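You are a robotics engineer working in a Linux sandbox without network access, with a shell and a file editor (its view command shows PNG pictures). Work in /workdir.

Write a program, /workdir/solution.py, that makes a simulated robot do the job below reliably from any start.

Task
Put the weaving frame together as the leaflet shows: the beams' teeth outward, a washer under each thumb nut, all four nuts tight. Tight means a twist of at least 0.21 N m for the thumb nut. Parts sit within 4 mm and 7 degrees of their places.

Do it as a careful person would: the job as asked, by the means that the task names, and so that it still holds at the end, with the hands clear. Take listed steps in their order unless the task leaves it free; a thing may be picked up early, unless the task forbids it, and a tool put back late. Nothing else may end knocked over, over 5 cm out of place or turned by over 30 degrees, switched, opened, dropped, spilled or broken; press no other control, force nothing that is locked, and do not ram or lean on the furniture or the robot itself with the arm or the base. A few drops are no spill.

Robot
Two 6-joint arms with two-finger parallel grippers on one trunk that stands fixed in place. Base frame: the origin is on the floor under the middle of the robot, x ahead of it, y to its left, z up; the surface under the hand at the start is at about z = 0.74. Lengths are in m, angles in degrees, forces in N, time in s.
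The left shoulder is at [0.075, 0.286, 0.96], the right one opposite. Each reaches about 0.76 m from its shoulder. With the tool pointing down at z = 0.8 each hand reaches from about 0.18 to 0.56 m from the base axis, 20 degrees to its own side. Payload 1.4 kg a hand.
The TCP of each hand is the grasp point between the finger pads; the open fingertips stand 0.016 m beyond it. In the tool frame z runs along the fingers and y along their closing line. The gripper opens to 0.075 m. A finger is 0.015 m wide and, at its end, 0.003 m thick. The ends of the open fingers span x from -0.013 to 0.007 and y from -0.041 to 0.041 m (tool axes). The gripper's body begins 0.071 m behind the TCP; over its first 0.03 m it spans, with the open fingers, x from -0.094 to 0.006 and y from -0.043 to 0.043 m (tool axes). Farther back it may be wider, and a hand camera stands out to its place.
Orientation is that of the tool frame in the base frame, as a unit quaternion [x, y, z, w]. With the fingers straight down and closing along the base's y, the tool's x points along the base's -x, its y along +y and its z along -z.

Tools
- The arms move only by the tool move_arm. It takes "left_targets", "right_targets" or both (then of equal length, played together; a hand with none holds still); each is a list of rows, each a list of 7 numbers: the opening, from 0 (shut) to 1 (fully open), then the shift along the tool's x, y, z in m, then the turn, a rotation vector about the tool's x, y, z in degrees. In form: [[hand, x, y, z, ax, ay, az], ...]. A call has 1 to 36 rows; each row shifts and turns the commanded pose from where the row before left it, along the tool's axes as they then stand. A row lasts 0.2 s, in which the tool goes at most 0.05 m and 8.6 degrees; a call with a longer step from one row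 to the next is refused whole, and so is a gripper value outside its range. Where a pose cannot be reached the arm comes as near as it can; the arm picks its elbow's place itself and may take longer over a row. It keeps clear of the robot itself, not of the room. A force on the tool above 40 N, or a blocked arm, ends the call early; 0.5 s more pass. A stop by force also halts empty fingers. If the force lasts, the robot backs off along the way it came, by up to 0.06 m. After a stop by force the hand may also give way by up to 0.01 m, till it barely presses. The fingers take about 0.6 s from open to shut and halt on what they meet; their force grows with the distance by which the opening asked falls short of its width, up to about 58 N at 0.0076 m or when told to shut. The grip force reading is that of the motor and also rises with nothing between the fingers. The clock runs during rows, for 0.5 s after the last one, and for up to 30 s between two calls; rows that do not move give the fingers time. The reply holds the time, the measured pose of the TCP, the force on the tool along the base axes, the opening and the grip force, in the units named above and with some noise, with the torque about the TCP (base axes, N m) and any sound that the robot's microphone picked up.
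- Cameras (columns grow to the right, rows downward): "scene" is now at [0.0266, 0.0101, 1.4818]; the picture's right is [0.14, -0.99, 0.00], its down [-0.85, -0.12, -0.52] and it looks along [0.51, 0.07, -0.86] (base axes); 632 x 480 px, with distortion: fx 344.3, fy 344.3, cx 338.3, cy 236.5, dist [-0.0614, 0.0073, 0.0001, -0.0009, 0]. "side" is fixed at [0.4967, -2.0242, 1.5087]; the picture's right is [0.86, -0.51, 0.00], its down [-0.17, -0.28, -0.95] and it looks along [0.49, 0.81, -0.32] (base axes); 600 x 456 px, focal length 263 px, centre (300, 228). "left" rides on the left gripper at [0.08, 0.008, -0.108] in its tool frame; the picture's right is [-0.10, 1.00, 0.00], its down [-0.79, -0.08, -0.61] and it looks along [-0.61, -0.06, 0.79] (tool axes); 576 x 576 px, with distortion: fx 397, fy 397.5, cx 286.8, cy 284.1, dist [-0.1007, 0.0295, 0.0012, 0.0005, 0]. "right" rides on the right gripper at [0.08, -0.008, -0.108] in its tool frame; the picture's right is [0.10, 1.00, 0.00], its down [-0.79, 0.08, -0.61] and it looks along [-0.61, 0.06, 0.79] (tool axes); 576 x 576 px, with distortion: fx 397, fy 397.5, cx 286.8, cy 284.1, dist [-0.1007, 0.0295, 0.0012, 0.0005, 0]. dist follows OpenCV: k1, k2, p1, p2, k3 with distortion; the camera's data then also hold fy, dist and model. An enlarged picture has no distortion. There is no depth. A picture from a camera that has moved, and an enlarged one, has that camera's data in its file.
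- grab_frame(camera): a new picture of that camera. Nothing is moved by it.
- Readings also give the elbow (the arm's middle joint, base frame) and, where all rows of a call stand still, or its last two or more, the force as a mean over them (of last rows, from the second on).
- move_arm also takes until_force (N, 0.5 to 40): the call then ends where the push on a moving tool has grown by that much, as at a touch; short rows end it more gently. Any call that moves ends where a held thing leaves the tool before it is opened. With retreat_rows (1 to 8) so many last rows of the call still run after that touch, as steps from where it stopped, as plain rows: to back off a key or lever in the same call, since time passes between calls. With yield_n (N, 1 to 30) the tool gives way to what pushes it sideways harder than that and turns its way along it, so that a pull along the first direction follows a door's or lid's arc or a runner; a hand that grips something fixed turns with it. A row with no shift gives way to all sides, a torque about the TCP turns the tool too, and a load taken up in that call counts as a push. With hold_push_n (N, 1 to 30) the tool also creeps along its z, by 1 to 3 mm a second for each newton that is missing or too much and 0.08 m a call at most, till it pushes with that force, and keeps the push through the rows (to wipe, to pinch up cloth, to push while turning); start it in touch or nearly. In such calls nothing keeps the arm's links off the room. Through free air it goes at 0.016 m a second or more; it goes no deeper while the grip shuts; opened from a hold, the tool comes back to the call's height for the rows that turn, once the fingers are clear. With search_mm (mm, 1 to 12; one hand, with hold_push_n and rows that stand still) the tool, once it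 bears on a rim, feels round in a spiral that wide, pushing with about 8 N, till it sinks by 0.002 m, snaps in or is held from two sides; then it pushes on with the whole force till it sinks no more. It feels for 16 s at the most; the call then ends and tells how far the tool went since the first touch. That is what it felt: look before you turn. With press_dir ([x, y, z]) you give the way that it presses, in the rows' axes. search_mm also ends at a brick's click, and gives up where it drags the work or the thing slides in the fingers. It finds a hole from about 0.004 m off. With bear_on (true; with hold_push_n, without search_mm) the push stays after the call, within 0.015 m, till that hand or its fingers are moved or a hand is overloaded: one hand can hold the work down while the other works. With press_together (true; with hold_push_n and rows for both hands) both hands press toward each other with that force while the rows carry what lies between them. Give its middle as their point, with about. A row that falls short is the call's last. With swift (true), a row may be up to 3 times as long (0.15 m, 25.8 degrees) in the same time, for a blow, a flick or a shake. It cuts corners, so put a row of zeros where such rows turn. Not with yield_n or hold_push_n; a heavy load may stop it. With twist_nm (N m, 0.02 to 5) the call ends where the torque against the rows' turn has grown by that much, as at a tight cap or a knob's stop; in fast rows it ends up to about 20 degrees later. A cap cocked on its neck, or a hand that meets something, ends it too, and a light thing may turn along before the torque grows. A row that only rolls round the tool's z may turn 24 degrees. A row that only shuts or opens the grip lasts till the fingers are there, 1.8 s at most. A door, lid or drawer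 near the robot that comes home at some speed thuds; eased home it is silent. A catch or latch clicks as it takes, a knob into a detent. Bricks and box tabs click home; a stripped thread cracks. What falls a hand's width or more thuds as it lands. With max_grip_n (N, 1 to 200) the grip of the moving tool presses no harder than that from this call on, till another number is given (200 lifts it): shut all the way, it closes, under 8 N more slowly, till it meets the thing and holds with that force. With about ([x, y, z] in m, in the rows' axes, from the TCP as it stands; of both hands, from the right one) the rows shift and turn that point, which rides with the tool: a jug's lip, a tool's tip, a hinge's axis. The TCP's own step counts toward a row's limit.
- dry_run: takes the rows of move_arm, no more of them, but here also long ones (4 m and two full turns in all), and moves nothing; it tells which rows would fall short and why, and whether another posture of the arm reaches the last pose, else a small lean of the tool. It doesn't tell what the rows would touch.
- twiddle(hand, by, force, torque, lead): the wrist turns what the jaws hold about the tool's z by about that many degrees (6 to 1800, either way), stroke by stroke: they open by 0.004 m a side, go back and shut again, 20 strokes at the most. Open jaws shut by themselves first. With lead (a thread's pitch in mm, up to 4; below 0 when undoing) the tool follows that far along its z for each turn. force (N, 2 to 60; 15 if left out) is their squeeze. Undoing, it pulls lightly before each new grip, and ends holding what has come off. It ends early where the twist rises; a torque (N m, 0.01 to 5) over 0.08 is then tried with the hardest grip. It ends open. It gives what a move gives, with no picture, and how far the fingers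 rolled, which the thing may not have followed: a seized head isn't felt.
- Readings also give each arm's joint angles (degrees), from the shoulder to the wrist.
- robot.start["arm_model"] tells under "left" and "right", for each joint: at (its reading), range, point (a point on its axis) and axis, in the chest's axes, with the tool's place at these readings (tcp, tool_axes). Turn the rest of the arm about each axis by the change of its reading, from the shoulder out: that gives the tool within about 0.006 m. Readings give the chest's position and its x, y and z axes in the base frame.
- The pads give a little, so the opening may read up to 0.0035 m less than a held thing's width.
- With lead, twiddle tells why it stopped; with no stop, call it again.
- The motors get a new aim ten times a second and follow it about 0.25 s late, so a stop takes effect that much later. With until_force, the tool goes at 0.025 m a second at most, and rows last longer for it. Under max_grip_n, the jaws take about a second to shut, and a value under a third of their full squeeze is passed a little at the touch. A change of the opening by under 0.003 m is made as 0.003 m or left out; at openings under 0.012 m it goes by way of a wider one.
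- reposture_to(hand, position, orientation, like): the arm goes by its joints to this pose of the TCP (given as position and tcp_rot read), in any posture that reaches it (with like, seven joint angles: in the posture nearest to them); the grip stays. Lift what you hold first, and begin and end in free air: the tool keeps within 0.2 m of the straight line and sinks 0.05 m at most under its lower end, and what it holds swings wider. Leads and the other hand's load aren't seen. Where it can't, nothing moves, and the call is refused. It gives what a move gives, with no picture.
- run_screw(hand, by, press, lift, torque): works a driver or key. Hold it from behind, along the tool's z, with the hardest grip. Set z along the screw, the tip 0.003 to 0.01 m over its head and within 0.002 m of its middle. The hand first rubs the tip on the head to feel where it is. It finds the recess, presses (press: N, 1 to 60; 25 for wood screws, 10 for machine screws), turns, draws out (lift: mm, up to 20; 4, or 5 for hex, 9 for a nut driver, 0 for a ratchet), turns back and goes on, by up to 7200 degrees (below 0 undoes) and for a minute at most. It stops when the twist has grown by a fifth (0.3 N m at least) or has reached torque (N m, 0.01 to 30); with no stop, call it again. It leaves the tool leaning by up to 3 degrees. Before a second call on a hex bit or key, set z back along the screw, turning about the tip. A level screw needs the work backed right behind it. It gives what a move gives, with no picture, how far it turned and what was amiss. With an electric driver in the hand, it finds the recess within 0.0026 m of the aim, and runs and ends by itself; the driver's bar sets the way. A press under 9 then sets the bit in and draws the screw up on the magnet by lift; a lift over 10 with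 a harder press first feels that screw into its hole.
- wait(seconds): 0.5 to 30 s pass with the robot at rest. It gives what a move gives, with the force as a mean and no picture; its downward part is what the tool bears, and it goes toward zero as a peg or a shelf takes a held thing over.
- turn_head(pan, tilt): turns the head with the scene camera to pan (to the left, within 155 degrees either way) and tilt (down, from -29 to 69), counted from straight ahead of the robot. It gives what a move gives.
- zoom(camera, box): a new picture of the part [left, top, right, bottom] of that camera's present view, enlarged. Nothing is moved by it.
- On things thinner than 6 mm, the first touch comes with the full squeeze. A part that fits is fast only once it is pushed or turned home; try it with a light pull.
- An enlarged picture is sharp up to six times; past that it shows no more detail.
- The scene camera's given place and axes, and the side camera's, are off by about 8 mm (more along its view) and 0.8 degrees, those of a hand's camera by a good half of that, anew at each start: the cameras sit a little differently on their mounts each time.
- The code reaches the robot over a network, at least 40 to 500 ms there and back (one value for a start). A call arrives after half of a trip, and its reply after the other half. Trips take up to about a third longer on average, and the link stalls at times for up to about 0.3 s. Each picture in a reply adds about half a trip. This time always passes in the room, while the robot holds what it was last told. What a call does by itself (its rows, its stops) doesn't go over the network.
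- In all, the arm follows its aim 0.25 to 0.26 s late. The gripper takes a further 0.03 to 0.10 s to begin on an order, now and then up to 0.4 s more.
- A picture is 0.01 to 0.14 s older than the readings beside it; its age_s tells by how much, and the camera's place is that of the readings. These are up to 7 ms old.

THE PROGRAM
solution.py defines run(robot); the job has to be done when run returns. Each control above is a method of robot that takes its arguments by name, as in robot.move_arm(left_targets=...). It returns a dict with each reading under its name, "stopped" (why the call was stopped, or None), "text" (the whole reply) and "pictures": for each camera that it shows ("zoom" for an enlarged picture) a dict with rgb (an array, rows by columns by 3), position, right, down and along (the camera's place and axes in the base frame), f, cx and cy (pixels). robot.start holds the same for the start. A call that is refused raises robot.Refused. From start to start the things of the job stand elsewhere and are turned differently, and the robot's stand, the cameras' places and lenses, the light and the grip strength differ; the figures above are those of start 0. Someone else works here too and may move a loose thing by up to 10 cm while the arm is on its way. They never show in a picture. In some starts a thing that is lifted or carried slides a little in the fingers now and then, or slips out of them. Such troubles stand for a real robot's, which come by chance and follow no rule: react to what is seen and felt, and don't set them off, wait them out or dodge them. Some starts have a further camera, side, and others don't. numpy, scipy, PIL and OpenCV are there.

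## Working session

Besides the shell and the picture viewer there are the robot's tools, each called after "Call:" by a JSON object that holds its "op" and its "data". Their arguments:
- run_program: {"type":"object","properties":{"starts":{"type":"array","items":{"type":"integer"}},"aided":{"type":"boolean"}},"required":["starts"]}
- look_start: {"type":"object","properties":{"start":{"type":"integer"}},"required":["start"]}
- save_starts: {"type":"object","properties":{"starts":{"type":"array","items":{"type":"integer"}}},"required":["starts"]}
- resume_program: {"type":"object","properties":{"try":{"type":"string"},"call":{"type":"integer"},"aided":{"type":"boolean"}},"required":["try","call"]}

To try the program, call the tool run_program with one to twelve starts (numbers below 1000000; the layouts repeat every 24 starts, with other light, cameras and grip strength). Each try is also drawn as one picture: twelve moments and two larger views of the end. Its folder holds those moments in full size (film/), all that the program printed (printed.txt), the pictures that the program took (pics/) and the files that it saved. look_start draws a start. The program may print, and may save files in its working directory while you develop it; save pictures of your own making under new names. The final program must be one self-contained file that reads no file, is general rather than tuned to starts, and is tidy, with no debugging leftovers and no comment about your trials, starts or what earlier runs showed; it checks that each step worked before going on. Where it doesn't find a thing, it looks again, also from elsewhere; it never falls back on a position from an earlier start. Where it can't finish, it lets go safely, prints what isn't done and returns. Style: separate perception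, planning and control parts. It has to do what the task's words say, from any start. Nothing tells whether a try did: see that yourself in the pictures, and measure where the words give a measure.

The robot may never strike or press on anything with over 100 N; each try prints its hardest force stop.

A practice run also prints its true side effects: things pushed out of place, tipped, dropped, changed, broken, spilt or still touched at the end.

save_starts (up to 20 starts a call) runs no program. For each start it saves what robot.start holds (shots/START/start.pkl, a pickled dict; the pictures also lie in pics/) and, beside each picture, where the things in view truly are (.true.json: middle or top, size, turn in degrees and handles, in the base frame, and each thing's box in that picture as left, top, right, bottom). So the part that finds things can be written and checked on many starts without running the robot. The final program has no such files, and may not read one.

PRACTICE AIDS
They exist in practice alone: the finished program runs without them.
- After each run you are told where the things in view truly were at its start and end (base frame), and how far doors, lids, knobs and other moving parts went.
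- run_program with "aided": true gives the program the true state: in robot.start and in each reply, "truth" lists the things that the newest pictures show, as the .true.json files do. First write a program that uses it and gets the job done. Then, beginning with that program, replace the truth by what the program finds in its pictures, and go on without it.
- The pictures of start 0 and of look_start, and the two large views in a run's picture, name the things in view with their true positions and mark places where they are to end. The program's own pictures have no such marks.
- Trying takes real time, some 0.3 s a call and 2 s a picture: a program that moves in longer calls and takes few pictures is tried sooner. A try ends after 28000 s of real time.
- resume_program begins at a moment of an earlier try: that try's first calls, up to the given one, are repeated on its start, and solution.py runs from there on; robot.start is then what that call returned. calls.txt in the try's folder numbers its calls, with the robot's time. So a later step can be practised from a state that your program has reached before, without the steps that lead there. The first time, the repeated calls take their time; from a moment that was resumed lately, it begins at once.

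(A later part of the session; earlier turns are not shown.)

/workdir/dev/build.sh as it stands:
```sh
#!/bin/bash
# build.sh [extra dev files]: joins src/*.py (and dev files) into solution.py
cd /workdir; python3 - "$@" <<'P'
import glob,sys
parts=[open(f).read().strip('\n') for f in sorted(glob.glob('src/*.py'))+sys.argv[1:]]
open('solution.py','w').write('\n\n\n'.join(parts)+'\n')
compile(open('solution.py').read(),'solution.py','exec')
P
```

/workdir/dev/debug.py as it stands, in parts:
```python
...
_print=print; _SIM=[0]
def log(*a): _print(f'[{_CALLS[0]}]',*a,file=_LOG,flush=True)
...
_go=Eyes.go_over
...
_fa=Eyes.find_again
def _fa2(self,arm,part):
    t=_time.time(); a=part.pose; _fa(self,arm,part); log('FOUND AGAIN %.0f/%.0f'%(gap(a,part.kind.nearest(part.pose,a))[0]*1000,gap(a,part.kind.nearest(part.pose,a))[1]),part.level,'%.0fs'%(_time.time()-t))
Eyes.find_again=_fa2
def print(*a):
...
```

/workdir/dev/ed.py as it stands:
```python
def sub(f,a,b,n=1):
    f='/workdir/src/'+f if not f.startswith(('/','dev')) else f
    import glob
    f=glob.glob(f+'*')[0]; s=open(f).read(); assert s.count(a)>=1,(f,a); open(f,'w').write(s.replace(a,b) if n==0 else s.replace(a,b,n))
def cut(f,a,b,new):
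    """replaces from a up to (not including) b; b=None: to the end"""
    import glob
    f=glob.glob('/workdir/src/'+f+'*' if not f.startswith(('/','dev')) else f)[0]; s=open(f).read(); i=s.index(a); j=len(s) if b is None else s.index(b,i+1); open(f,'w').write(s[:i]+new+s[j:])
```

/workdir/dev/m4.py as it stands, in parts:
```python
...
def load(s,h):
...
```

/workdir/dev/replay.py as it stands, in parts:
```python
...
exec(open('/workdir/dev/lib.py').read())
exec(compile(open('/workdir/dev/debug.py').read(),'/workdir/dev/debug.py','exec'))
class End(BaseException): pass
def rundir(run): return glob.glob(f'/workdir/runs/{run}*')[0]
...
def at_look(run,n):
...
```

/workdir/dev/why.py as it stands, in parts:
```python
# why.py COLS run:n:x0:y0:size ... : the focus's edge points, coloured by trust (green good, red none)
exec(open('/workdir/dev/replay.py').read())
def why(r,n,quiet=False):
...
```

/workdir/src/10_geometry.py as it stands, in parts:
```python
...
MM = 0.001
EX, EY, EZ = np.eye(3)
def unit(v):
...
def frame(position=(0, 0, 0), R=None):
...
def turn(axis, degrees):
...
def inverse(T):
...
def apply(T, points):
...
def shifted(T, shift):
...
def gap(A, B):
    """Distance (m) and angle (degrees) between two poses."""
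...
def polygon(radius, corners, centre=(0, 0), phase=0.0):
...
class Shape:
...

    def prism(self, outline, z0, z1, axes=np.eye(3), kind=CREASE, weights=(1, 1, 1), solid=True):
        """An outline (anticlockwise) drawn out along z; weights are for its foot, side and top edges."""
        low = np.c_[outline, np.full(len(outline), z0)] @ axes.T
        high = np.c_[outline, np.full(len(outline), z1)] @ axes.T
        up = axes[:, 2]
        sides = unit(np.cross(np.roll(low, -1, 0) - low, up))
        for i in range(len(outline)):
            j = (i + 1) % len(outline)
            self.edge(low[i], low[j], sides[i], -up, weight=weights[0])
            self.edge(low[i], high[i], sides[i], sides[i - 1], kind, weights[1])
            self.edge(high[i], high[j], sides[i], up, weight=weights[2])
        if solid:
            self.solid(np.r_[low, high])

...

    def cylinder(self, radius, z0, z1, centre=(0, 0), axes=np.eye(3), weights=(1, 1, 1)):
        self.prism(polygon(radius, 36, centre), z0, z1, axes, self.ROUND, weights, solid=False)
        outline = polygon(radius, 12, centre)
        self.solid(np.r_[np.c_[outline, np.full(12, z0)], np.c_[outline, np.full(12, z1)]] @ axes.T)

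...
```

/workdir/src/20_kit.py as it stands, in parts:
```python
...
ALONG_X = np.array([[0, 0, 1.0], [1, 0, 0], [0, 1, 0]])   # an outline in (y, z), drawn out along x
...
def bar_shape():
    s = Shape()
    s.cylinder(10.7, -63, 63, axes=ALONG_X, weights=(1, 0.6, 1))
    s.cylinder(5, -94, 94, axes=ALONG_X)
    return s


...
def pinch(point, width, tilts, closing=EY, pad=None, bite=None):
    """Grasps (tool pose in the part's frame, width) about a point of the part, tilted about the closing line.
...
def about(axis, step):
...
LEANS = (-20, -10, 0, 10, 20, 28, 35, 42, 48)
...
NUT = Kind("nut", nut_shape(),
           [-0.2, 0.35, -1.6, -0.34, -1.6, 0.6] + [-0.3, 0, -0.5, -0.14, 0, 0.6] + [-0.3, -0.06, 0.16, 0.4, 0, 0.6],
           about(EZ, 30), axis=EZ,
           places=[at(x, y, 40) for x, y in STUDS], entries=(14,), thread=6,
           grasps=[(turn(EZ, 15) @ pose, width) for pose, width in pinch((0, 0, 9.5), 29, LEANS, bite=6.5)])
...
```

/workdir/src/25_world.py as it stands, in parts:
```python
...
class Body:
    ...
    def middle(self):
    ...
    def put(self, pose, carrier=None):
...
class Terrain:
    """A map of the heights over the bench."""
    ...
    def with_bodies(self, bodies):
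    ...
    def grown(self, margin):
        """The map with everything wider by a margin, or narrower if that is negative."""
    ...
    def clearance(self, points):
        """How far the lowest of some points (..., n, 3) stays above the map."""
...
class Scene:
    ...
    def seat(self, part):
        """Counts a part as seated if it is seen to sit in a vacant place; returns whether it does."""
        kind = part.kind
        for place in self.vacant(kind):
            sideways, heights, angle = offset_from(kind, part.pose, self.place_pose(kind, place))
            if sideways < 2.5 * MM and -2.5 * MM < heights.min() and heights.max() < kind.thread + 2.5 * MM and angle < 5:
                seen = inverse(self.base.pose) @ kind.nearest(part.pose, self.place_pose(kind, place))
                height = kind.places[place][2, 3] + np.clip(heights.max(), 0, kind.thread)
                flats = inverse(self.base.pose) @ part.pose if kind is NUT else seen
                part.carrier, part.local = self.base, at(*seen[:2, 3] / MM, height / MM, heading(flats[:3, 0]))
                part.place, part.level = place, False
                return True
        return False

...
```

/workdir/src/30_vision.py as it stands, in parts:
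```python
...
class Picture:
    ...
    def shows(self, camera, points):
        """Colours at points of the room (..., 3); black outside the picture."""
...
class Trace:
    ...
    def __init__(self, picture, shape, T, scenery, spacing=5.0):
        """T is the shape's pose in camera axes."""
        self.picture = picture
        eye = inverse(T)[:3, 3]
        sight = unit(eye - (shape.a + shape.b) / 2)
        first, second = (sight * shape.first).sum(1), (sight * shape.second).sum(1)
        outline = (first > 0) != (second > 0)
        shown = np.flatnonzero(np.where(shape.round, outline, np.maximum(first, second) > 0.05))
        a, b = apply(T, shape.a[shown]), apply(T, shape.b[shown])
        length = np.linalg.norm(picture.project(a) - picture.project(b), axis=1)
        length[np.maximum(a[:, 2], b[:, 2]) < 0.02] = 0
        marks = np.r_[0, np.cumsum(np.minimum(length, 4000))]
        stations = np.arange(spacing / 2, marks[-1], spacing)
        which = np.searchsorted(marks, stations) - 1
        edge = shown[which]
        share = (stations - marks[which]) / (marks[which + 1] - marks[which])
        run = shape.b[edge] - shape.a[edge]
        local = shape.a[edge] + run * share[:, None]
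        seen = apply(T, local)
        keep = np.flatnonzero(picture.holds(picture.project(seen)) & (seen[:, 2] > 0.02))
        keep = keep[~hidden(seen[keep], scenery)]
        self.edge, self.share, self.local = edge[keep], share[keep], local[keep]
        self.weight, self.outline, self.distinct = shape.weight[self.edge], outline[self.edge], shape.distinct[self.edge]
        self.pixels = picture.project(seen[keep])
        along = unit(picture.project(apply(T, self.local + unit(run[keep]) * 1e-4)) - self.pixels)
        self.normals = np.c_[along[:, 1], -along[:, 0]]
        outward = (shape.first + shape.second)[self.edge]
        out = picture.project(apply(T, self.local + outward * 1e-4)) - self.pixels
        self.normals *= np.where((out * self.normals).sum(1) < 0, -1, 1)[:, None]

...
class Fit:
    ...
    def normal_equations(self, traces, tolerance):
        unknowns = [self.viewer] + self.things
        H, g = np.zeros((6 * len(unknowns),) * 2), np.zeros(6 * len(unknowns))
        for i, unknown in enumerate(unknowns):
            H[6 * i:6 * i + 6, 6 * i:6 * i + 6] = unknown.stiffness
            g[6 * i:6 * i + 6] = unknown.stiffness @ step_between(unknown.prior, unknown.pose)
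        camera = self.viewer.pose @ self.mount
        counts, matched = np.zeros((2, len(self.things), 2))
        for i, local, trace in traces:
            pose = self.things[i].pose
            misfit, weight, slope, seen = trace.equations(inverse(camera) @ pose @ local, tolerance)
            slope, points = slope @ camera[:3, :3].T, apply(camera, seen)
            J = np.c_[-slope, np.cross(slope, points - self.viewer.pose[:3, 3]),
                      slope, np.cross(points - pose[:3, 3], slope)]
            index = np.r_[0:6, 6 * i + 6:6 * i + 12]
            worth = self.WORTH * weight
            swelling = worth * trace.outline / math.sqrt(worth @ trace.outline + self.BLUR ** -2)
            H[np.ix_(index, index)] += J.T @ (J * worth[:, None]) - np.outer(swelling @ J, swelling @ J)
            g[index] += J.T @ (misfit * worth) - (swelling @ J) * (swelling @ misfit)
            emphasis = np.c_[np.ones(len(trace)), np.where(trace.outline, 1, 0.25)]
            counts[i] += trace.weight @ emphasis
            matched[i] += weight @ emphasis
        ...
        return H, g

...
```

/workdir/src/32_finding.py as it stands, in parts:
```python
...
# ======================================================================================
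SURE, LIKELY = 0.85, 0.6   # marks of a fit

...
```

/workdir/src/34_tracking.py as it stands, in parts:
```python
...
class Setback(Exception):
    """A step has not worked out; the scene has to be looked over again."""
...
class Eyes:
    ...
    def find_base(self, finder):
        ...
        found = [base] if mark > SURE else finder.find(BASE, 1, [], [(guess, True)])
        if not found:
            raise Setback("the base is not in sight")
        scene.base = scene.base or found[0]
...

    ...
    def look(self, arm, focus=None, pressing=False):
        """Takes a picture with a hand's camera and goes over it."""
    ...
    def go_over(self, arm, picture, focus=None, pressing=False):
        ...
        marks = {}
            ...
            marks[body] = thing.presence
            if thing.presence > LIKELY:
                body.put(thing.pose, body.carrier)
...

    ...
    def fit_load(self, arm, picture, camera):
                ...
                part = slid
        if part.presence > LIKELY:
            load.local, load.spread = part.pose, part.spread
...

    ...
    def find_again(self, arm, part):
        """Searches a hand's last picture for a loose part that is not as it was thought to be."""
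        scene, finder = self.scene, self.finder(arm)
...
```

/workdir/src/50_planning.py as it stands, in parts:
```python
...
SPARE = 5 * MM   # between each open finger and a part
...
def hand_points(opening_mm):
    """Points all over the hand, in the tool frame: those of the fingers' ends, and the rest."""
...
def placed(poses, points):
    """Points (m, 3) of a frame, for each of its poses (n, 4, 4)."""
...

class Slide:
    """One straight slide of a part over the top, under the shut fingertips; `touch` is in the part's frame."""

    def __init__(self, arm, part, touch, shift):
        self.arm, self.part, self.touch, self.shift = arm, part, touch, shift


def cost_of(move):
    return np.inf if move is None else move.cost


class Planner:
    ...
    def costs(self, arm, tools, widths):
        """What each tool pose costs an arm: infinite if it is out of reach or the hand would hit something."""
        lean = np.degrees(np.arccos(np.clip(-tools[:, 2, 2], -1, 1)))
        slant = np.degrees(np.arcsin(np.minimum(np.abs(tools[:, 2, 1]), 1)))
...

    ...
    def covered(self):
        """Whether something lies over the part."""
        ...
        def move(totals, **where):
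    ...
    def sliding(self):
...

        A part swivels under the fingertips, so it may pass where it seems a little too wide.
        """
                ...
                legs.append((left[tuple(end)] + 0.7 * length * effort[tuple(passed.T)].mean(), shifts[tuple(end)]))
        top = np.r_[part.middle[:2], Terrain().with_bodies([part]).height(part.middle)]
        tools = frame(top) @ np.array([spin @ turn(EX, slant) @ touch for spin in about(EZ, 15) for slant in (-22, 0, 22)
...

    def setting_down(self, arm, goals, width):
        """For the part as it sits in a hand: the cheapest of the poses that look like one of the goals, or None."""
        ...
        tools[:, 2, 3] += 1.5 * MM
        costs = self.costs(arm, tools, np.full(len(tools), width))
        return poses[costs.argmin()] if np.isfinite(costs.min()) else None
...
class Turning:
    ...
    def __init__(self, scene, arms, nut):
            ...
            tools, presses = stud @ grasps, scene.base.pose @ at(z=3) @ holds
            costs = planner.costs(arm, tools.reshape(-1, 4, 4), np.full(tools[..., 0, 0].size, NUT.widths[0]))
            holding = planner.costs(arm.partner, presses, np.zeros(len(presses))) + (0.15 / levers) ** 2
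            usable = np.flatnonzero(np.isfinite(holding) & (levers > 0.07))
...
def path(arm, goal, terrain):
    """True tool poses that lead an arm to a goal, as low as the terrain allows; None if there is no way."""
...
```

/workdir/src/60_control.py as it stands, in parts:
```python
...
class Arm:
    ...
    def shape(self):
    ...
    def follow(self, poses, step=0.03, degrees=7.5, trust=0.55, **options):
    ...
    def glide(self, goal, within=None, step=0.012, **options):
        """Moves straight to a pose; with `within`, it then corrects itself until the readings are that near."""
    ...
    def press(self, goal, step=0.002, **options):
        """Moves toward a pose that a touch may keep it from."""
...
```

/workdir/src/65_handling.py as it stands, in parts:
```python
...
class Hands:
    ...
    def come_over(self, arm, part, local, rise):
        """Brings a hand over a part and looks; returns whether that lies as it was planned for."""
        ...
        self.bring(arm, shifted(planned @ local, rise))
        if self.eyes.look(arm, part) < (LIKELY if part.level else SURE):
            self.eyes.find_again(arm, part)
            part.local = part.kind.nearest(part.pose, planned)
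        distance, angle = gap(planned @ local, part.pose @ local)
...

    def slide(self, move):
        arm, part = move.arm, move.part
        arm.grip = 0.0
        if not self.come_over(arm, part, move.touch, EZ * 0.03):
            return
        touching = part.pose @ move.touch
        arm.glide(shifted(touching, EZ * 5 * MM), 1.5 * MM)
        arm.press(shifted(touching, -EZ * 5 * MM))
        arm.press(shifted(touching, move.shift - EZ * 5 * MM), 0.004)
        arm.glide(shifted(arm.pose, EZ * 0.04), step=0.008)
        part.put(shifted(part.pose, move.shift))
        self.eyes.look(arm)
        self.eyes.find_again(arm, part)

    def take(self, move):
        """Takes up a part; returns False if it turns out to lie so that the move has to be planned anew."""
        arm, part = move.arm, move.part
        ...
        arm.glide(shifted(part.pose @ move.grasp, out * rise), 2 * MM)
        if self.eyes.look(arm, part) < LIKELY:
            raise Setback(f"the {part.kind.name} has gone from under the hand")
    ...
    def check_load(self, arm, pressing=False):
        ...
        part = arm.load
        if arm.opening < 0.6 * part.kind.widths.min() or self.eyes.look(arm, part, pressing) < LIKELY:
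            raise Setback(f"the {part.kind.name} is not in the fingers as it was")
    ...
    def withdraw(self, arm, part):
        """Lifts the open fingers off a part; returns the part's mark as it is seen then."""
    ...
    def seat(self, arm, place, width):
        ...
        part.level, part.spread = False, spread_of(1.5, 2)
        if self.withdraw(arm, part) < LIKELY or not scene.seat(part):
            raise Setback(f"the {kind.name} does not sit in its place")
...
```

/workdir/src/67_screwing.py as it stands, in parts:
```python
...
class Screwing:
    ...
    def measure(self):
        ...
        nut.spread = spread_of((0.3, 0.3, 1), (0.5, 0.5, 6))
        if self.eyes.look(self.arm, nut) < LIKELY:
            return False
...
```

View /workdir/pics/s.png

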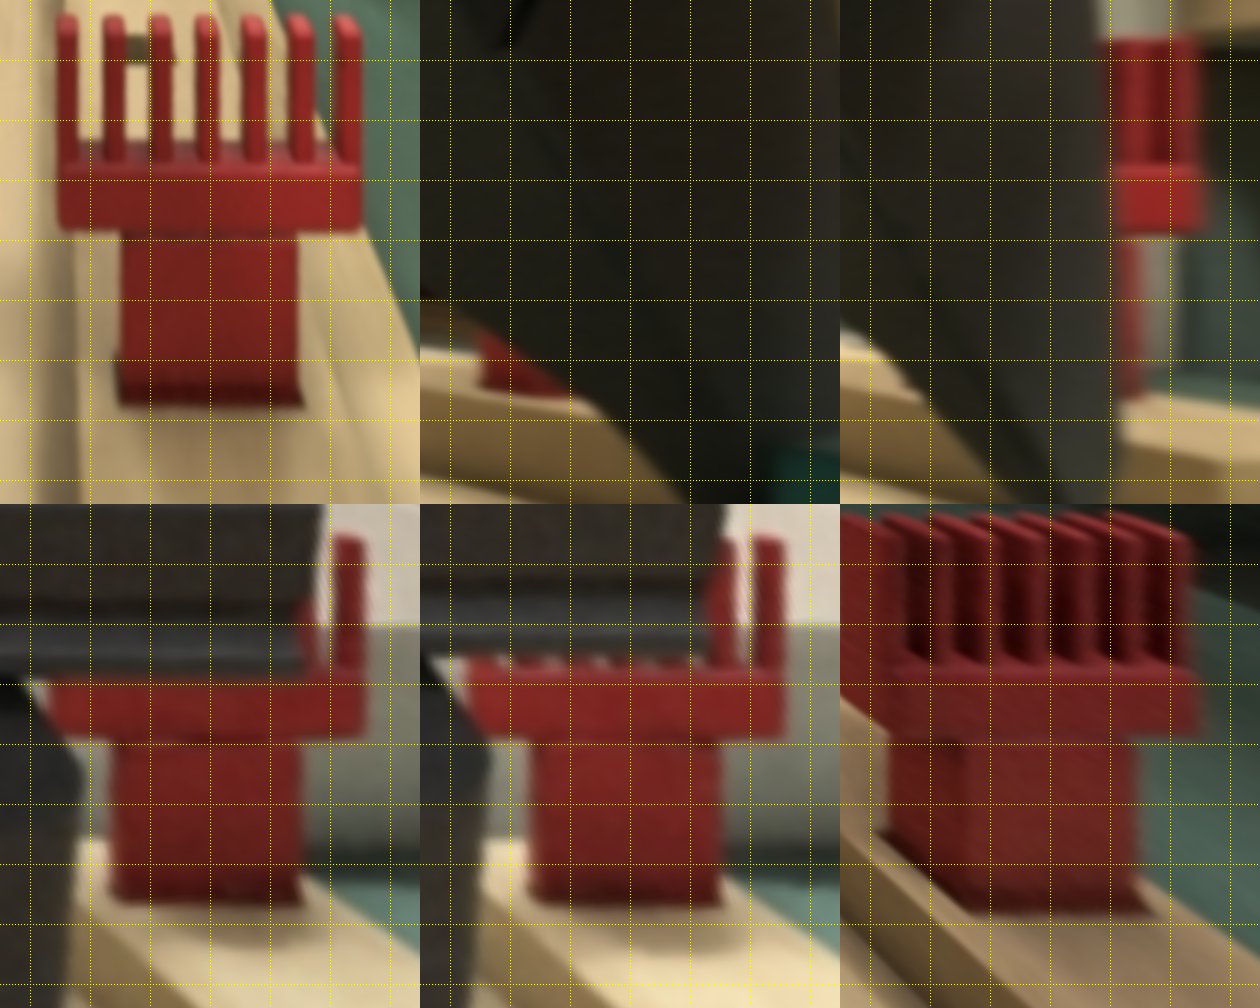

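```bash
cd /workdir && cat > /tmp/e.py <<'E'
import sys; sys.path.insert(0,'/workdir/dev')
from ed import *
sub('30','np.where(shape.round, outline, np.maximum(first, second) > 0.05)','outline & (first != second) | ~shape.round & (np.maximum(first, second) > 0.05)')
sub('30','outline & (first != second) |','outline |')
sub('30','np.where(trace.outline, 1, 0.25)]','np.where(trace.outline, 1, 0.25) * trace.distinct]')
sub('10','''    def prism(self, outline, z0, z1, axes=np.eye(3), kind=CREASE, weights=(1, 1, 1), solid=True):''','''    def prism(self, outline, z0, z1, axes=np.eye(3), kind=CREASE, weights=(1, 1, 1), solid=True, ends=CREASE):''')
sub('10','-up, weight=weights[0])','-up, ends, weights[0])')
sub('10','up, weight=weights[2])','up, ends, weights[2])')
sub('10','''axes=np.eye(3), weights=(1, 1, 1)):
        self.prism(polygon(radius, 36, centre), z0, z1, axes, self.ROUND, weights, solid=False)''','''axes=np.eye(3), weights=(1, 1, 1), ends=CREASE):
        self.prism(polygon(radius, 36, centre), z0, z1, axes, self.ROUND, weights, False, ends)''')
sub('20','weights=(1, 0.6, 1))\n    s.cylinder(5, -94, 94, axes=ALONG_X)','weights=(1, 0.6, 1), ends=s.ROUND)   # its painted rings look like creases\n    s.cylinder(5, -94, 94, axes=ALONG_X, weights=(2, 1, 2))')
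E
python3 /tmp/e.py; python3 dev/why.py 3 029_start0:41:120:0:300 029_start0:55:210:60:190 029_start0:59:210:80:190 029_start1:55:190:110:250 029_start3:55:130:0:340 029_start7:84:200:130:170
```

```text
029_start0:41:120:0:300 0.74 outline misfit -0.09 mm 127 127 127
029_start0:55:210:60:190 0.70 outline misfit 0.00 mm 339 189 172
029_start0:59:210:80:190 0.61 outline misfit 0.07 mm 302 167 150
029_start1:55:190:110:250 0.56 outline misfit -0.12 mm 146 132 144
029_start3:55:130:0:340 0.71 outline misfit -0.07 mm 157 157 157
029_start7:84:200:130:170 0.78 outline misfit -0.09 mm 234 142 130
```

View /workdir/pics/s.png

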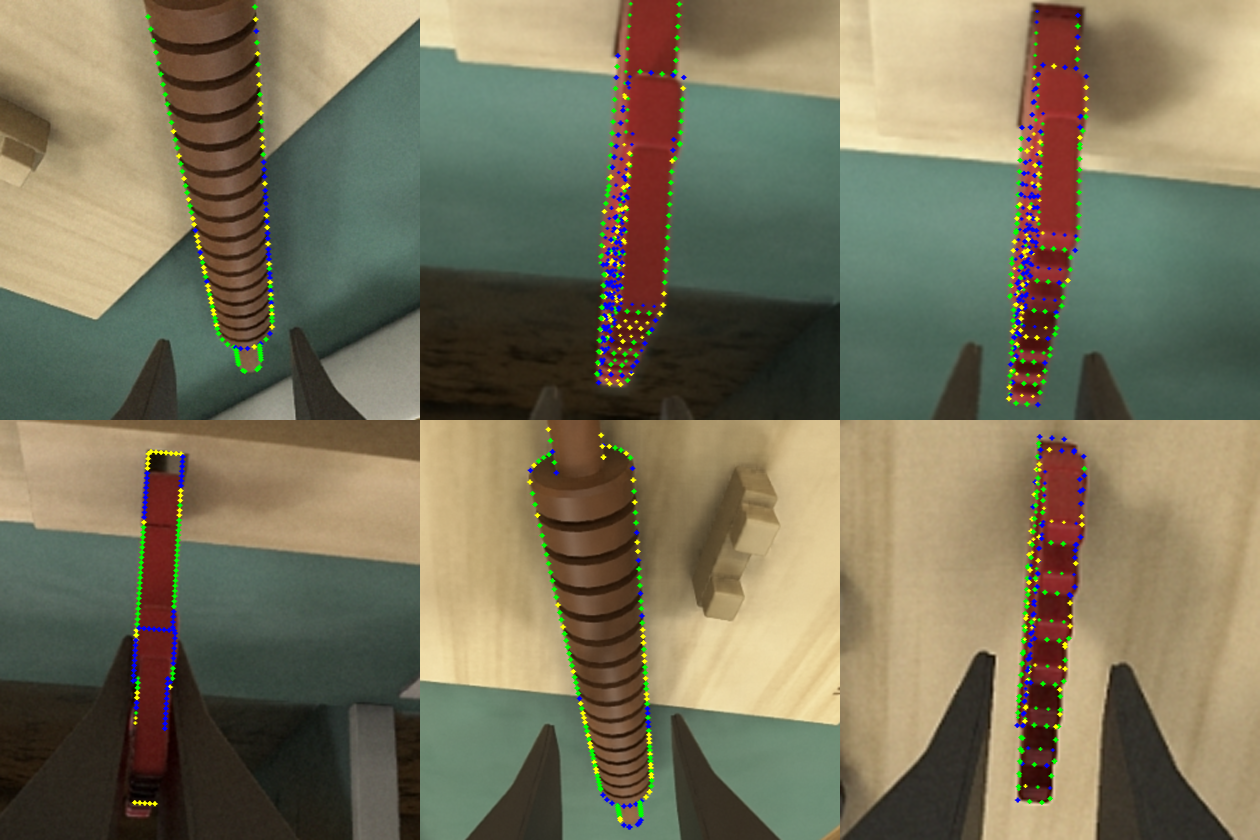

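```bash
cd /workdir && cat > dev/marks.py <<'E'
# marks.py RUN... : focus marks under the present code, and with the focus thought to be elsewhere
exec(open('/workdir/dev/replay.py').read())
import collections; R_=collections.defaultdict(list); rng=np.random.default_rng(0); out=sys.argv[1]
for r in sys.argv[2:]:
    for f in sorted(glob.glob(rundir(r)+'/look*.pkl')):
        n=int(f[-7:-4])
        for null in (0,1):
            e,arm,pic,fo,p=at_look(r,n)
            if fo is None: break
            held=fo.carrier is arm; key=(fo.kind.name,'held' if held else 'seated' if fo.carrier else 'loose')
            if null:
                if held or n%2: break
                a=rng.uniform(0,6.28); fo.put(shifted(fo.pose,np.array([np.cos(a),np.sin(a),0])*rng.uniform(.012,.04)),fo.carrier)
            try: m=_go(e,arm,pic,fo,p)
            except Setback: m=-1
            R_[key+(null,)].append((round(m,2),r[-2:].strip('t'),n))
pickle.dump(dict(R_),open(out,'wb'))
E
cat > dev/marks <<'E'
#!/bin/bash
cd /workdir; export OMP_NUM_THREADS=1 OPENBLAS_NUM_THREADS=1; n=$(( $# / 2 )); python3 dev/marks.py /tmp/m1 "${@:1:$n}" & python3 dev/marks.py /tmp/m2 "${@:$((n+1))}"; wait
python3 - <<'P'
import pickle,numpy as np
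a,b=(pickle.load(open(f,'rb')) for f in('/tmp/m1','/tmp/m2'))
for k in sorted({*a,*b}):
    v=sorted(a.get(k,[])+b.get(k,[]),reverse=bool(k[2])); print(*k,len(v),'median',np.median([x[0] for x in v]),*[f'{float(m)}@{r}:{n}' for m,r,n in v[:7]])
P
E
chmod +x dev/marks; time dev/marks 029_start0 029_start1 029_start3 029_start7
```

```text
bar held 0 20 median 0.9 0.68@0:52 0.71@7:81 0.87@7:80 0.88@0:48 0.88@0:49 0.88@3:63 0.88@7:75
bar loose 0 17 median 0.71 0.42@0:42 0.48@7:82 0.56@0:53 0.61@0:43 0.66@3:57 0.67@3:54 0.69@3:58
bar loose 1 9 median 0.18 0.58@7:70 0.44@3:64 0.4@3:54 0.3@3:58 0.18@0:42 0.07@7:82 0.04@0:44
block held 0 61 median 0.85 0.61@0:18 0.67@7:30 0.68@0:19 0.68@1:15 0.69@1:17 0.71@1:16 0.72@1:18
block loose 0 72 median 0.78 0.4@0:27 0.54@3:38 0.55@0:28 0.55@1:11 0.57@1:50 0.58@3:13 0.6@1:48
block loose 1 37 median 0.1 0.36@0:20 0.33@7:54 0.29@7:14 0.29@1:34 0.22@7:12 0.19@7:62 0.19@7:60
comb held 0 2 median 0.5800000000000001 0.56@1:55 0.6@7:42
comb loose 0 20 median 0.665 0.53@3:66 0.53@3:70 0.57@3:65 0.61@0:59 0.61@3:68 0.61@3:69 0.63@0:58
comb loose 1 10 median 0.11499999999999999 0.41@1:52 0.28@3:68 0.23@7:40 0.18@0:58 0.15@1:54 0.08@3:66 0.03@3:70
real	0m21.299s
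user	0m33.503s
sys	0m0.622s
```

```bash
cd /workdir && python3 dev/why.py 3 029_start7:82:120:0:340 029_start0:53:120:0:340 029_start0:27:170:80:240 029_start3:66:190:40:220 029_start3:38:170:80:240 029_start1:11:170:80:240
```

```text
029_start7:82:120:0:340 0.48 outline misfit -0.15 mm 132 132 132
029_start0:53:120:0:340 0.56 outline misfit -0.17 mm 118 118 118
029_start0:27:170:80:240 0.40 outline misfit -0.05 mm 90 51 90
029_start3:66:190:40:220 0.53 outline misfit 0.04 mm 280 155 141
029_start3:38:170:80:240 0.54 outline misfit 0.04 mm 131 90 131
029_start1:11:170:80:240 0.55 outline misfit 0.05 mm 134 97 134
```

View /workdir/pics/s.png

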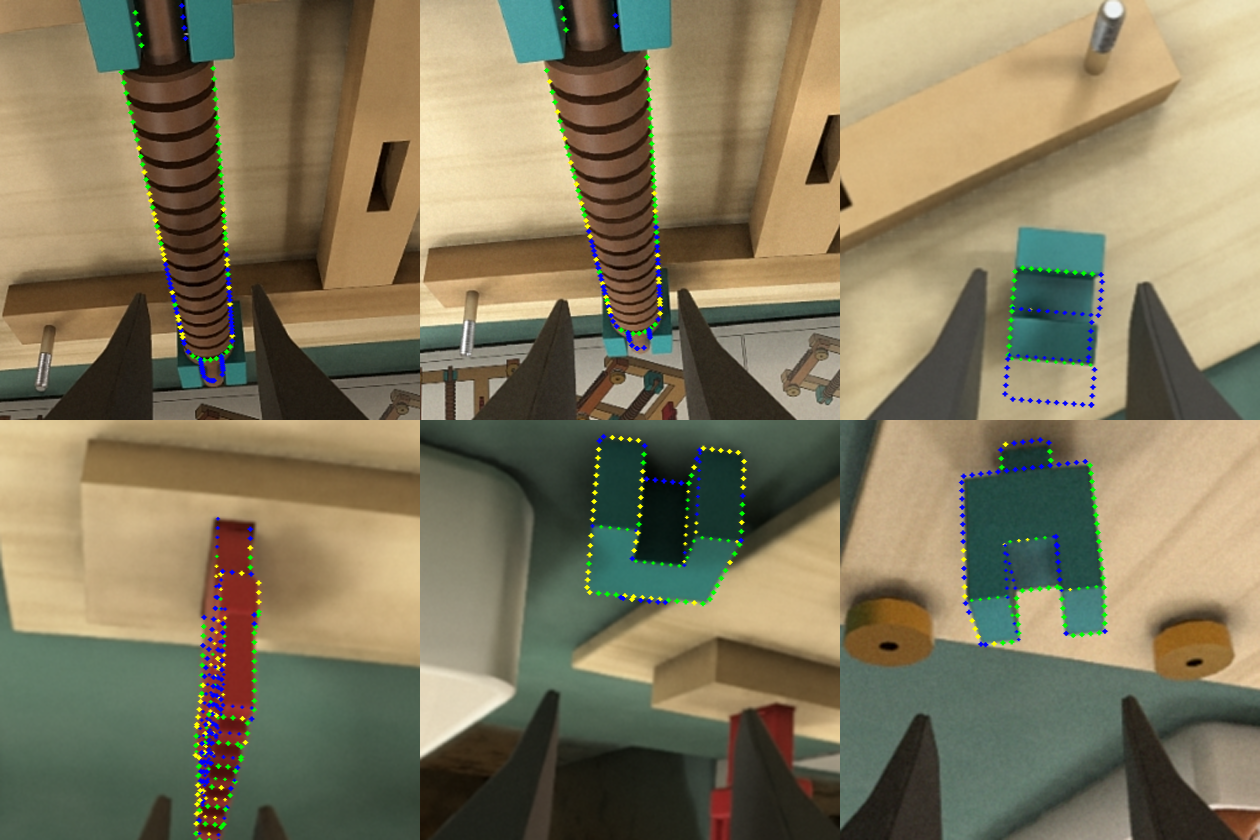

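```bash
cd /workdir && dev/R 029_start0 62 112; python3 dev/crop.py 3 130 029_start0:20,22,23,24,25,26
```

```text
[62] r20 0.61/653 b0.8/438 t 0.8/0.1 m 0.87 d 0.4/1.0
[62] MOVE right block from [557.5 -134.7 767.3] cost 8.7 lean 31 w 0.02 to (([374.5, -5. , 749.]), 59, 0) t=121
[64] r21 0.62/681 b0.8/156 t 1.5/0.3 m 0.96 d 0.4/0.1
[66] r22 0.60/757 b0.8/161 t 0.9/0.1 m 1.04 d 0.2/0.1
[69] r23 0.56/701 b0.6/142 t 0.8/0.1 m 1.05 d 0.2/0.5
[72] r24 0.61/630 b0.7/161 t 0.6/0.1 m 0.8 d 9.3/12.0
[74] r25 0.63/375 b0.8/243 t 1.4/0.3 m 0.76 d 0.8/0.9
[76] r26 0.60/371 b0.8/248 t 1.1/0.0 m 0.82 d 0.4/0.4
[80] r27 0.57/480 b0.8/243 t 0.6/0.1 m 0.41 d 0.0/0.0
[80] MOVE left block from [374.5 -5. 772.] cost 0.4 lean 12 w 0.02 to 1 t=153
[85] l28 0.60/872 b0.9/375 t 1.8/0.5 m 0.55 d 0.0/0.0
[85] FOUND AGAIN 9/0 True 0s
[85] MOVE left block from [382.3 -9.2 772.] cost 0.4 lean 12 w 0.02 to 1 t=166
[87] l29 0.64/889 b0.9/394 t 1.5/0.1 m 1.0 d 0.2/0.1
[89] l30 0.63/768 b0.9/328 t 0.5/0.1 m 0.93 d 0.1/0.1
[92] l31 0.62/597 b0.9/200 t 0.6/0.0 m 0.85 d 0.2/0.1
[95] l32 0.63/552 b0.9/247 t 1.4/0.2 m 0.93 d 0.5/0.4
[97] l33 0.60/464 b0.7/233 t 0.7/0.5 m 0.99 d 0.4/0.1 P [-0.3 -1. 32.6] 0.5
[99] l34 0.56/392 b0.6/221 t 0.2/0.1 m 0.98 d 0.2/0.0 P [-1.5 -0.2 16.] 0.2
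[101] l35 0.57/397 b0.7/227 t 0.1/0.0 m 1.0 d 0.1/0.0 P [-0.8 0.3 15.3] 0.2
[103] l36 0.55/395 b0.6/228 t 0.2/0.0 m 0.97 d 0.1/0.0 P [1.1 -0.2 14.2] 0.2
[105] l37 0.55/391 b0.6/227 t 0.2/0.0 m 0.98 d 0.1/0.0 P [0.1 0.4 13.2] 0.4
[107] l38 0.58/391 b0.7/233 t 0.8/0.1 m 0.95 d 0.1/0.0 P [0.3 -0.9 7.2] 0.4
[109] l39 0.62/383 b0.9/237 t 0.2/0.1 m 0.93 d 0.0/0.0 P [0.3 -1. 1.9] 0.5
[112] l40 0.60/635 b0.8/311 t 0.7/0.2 m 1.04 d 0.8/0.4
[112] MOVE left bar from [572.5 476.5 759.7] cost 2.0 lean 28 w 0.022 to 0 t=210
```

View /workdir/pics/s.png

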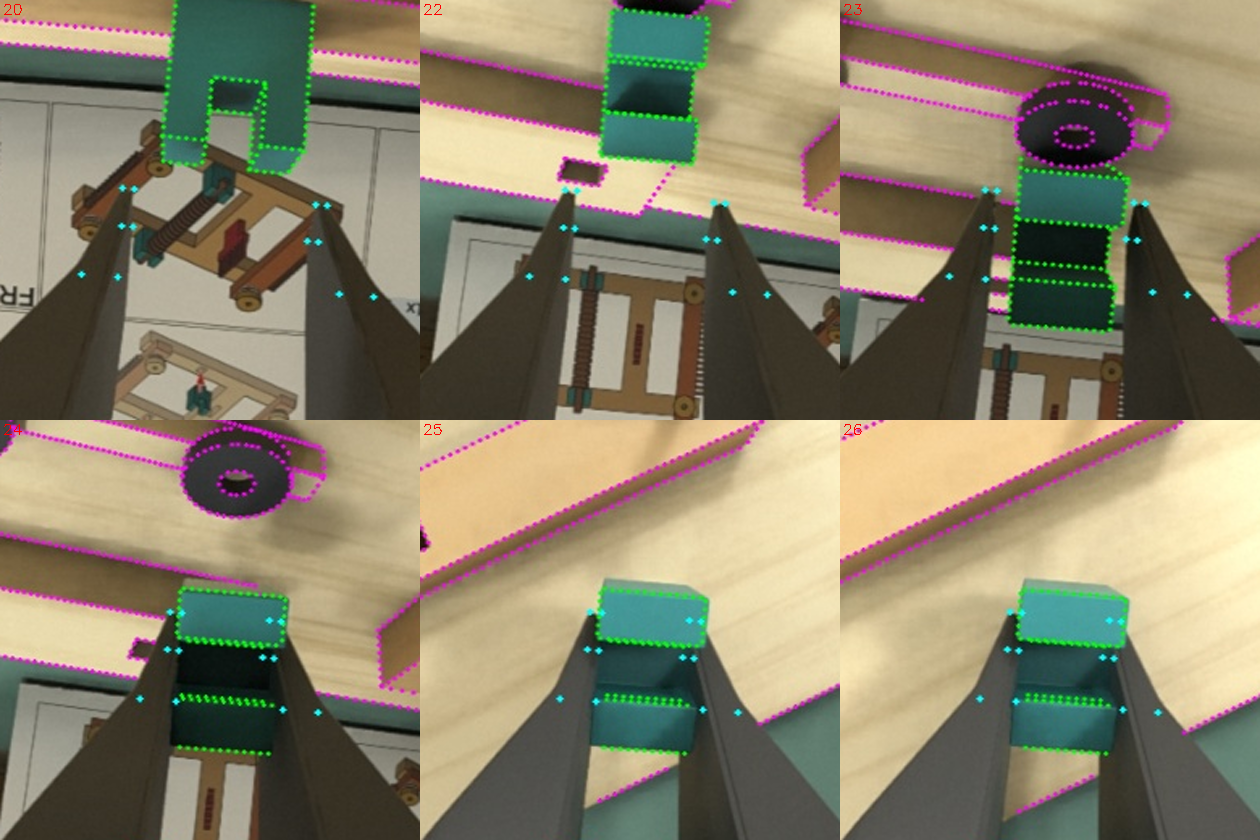

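```bash
cd /workdir && cat > /tmp/e.py <<'E'
import sys; sys.path.insert(0,'/workdir/dev')
from ed import *
sub('32','SURE, LIKELY = 0.85, 0.6   # marks of a fit','SURE, LIKELY, STILL_THERE = 0.85, 0.6, 0.45   # marks of a fit')
sub('34','if thing.presence > LIKELY:','if thing.presence > (STILL_THERE if body is focus else LIKELY):')
sub('34','if part.presence > LIKELY:','if part.presence > STILL_THERE:')
sub('20','weights=(2, 1, 2))','weights=(2, 0.6, 2))')
sub('65','''        if self.eyes.look(arm, part) < (LIKELY if part.level else SURE):
            self.eyes.find_again(arm, part)
''','''        mark = self.eyes.look(arm, part)
        if mark < (LIKELY if part.level else SURE):
            if not self.eyes.find_again(arm, part) and mark < STILL_THERE:
                raise Setback(f"a {part.kind.name} is not where it was")
''')
sub('65','''        if self.eyes.look(arm, part) < LIKELY:''','''        if self.eyes.look(arm, part) < STILL_THERE:''')
sub('65','pressing) < LIKELY:','pressing) < STILL_THERE:')
sub('65','self.withdraw(arm, part) < LIKELY','self.withdraw(arm, part) < STILL_THERE')
sub('67','self.eyes.look(self.arm, nut) < LIKELY','self.eyes.look(self.arm, nut) < STILL_THERE')
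sub('34','''that is not as it was thought to be."""''','''that is not as it was thought to be; True if it shows."""''')
cut('34','''        if not found:
            raise Setback(f"a {part.kind.name} is not''',None,'''        for body in found:
            part.local, part.level, part.spread = body.local, body.level, body.spread
        return bool(found)
''')
cut('65','    def slide(self, move):','    def take(self','''    def slide(self, move):
        arm, part = move.arm, move.part
        arm.grip = Slide.OPENING
        if not self.come_over(arm, part, move.hook, EZ * 0.035):
            return
        behind = part.pose @ move.hook
        arm.glide(shifted(behind, EZ * 0.012), 1.5 * MM)
        arm.glide(behind, step=0.004)
        arm.press(shifted(behind, move.shift + unit(move.shift) * 4 * MM), 0.005, until_force=18)
        part.put(shifted(part.pose, (arm.pose - behind)[:3, 3] * [1, 1, 0]))
        arm.follow([shifted(arm.pose, EZ * rise - unit(move.shift) * 4 * MM) for rise in (3 * MM, 0.04)], 0.008)
        self.eyes.look(arm)
        if not self.eyes.find_again(arm, part):
            raise Setback(f"the {part.kind.name} has not come along")

''')
cut('50','class Slide:','def cost_of','''class Slide:
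    """One straight slide of a part over the top, with the fingertips hooked behind it; `hook` is in its frame."""
    OPENING = 12 * MM

    def __init__(self, arm, part, hook, shift):
        self.arm, self.part, self.hook, self.shift = arm, part, hook, shift


''')
cut('50','        top = np.r_[part.middle[:2]','    def setting_down','''        best = (np.inf, None)
        for total, shift in sorted(legs, key=lambda leg: leg[0])[:0 if self.covered() else 120:3]:
            if total < best[0] - 3:
                tools, widths = self.hooks(unit(shift)), Slide.OPENING - 2 * SPARE
                for arm in self.arms:
                    costs = total + 3 * np.abs(tools[:, :3, 1] @ unit(shift)) + np.max(
                        [self.costs(arm, frame(shift * share) @ tools, widths) for share in (0, 0.33, 0.67, 1)], 0)
                    if costs.min() < best[0]:
                        best = (costs.min(), Slide(arm, part, inverse(part.pose) @ tools[costs.argmin()], shift))
        return best[1]

    def hooks(self, direction):
        """Tool poses with the fingertips just behind the part, for a slide in some direction."""
        part, ends = self.part, hand_points(round(Slide.OPENING / MM))[0]
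        tools = np.array([spin @ turn(EX, slant) @ pose for spin in about(EZ, 15) for slant in (-24, -12, 0, 12, 24)
                          for pose, _ in pinch((0, 0, 0), 0, LEANS[2:], bite=0.1)])
        height = 0.75 * part.middle[2] + 0.25 * apply(part.pose, self.kind.shape.corners)[:, 2].max()
        tools[:, :3, 3] += np.r_[part.middle[:2], height] - EZ * placed(tools, ends)[..., 2].min(1)[:, None]
        outline, touching = Terrain().with_bodies([part]).grown(3 * MM), np.arange(len(tools))
        while len(touching := touching[outline.clearance(placed(tools[touching], ends)) < -0.1 * MM]):
            tools[touching, :3, 3] -= direction * 1.5 * MM
        return tools

''')
sub('50','''        lean = np.degrees(np.arccos(np.clip(-tools''','''        widths = np.broadcast_to(widths, len(tools))
        lean = np.degrees(np.arccos(np.clip(-tools''')
sub('50','np.full(len(tools), width))','width)')
sub('50','np.full(tools[..., 0, 0].size, NUT.widths[0]))','NUT.widths[0])')
sub('50','presses, np.zeros(len(presses)))','presses, 0.0)')
sub('50','A part swivels under the fingertips','A part swivels before the fingertips')
sub('dev/debug.py','m.touch','m.hook'); sub('dev/t7.py','m.touch','m.hook')
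sub('dev/debug.py',"a=part.pose; _fa(self,arm,part); log(","a=part.pose; ok=_fa(self,arm,part); log(ok,")
sub('dev/debug.py',"Eyes.find_again=_fa2","    return ok\nEyes.find_again=_fa2")
sub('dev/t7.py',"Eyes.find_again=_fa","    return True\nEyes.find_again=_fa")
sub('dev/marks.py',"            try: m=_go(e,arm,pic,fo,p)\n","            l0=fo.local\n            try: m=_go(e,arm,pic,fo,p)\n")
sub('dev/marks.py',"            R_[key","            if held and gap(l0,fo.local)[0]>.0015: _print('slid',r,n,fo.kind.name,np.round(gap(l0,fo.local),4),round(m,2))\n            R_[key")
E
python3 /tmp/e.py && dev/build.sh && (python3 dev/t7.py 1 3 & python3 dev/t7.py 7; wait) | sed -E 's/(be|wa|nu)[LR][0-9]+>[0-9s]\([0-9]+\) //g'; dev/marks 029_start0 029_start1 029_start3 029_start7 | grep -E "slid|held"
```

```text
1 Tl90 Tr30 Tl120 Tr90 blL35>0(3) blR43SLIDE[-9  0] blR20SLIDE[-2 -1] blR19>s(14) blR35>1(6) baL20>0(1) coR28>s(9) coL0>0(0) sim 1110s cpu 22s
7 blR42SLIDE[2 1] blR49SLIDE[2 0] Tl90 Tl120 Tr120 Tr60 coR28>s(4) blR38>s(28) blL45>s(14) blL35>0(3) SETBACK no block can be taken to its place sim 1052s cpu 36s
3 Tl90 Tr60 Tr120 Tl120 blR0>s(10) blL35>0(3) blR28SLIDE[-6 -2] blR45>s(12) blL0>1(0) baL20>0(1) coR28>s(9) coL0>0(0) sim 1119s cpu 20s
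slid 029_start0 24 block [ 0.  12.1] 0.79
slid 029_start0 25 block [ 0.  10.5] 0.87
slid 029_start1 14 block [0.  1.8] 0.76
slid 029_start1 55 comb [ 0.  12.6] 0.56
slid 029_start7 15 block [0.  0.4] 0.81
slid 029_start7 42 comb [ 0.  17.2] 0.6
bar held 0 20 median 0.9 0.71@0:52 0.77@7:81 0.87@0:48 0.87@0:50 0.88@0:47 0.89@0:49 0.89@0:51
block held 0 61 median 0.85 0.61@0:18 0.67@7:30 0.68@0:19 0.68@1:15 0.69@1:17 0.71@1:16 0.72@1:18
comb held 0 2 median 0.5800000000000001 0.56@1:55 0.6@7:42
```

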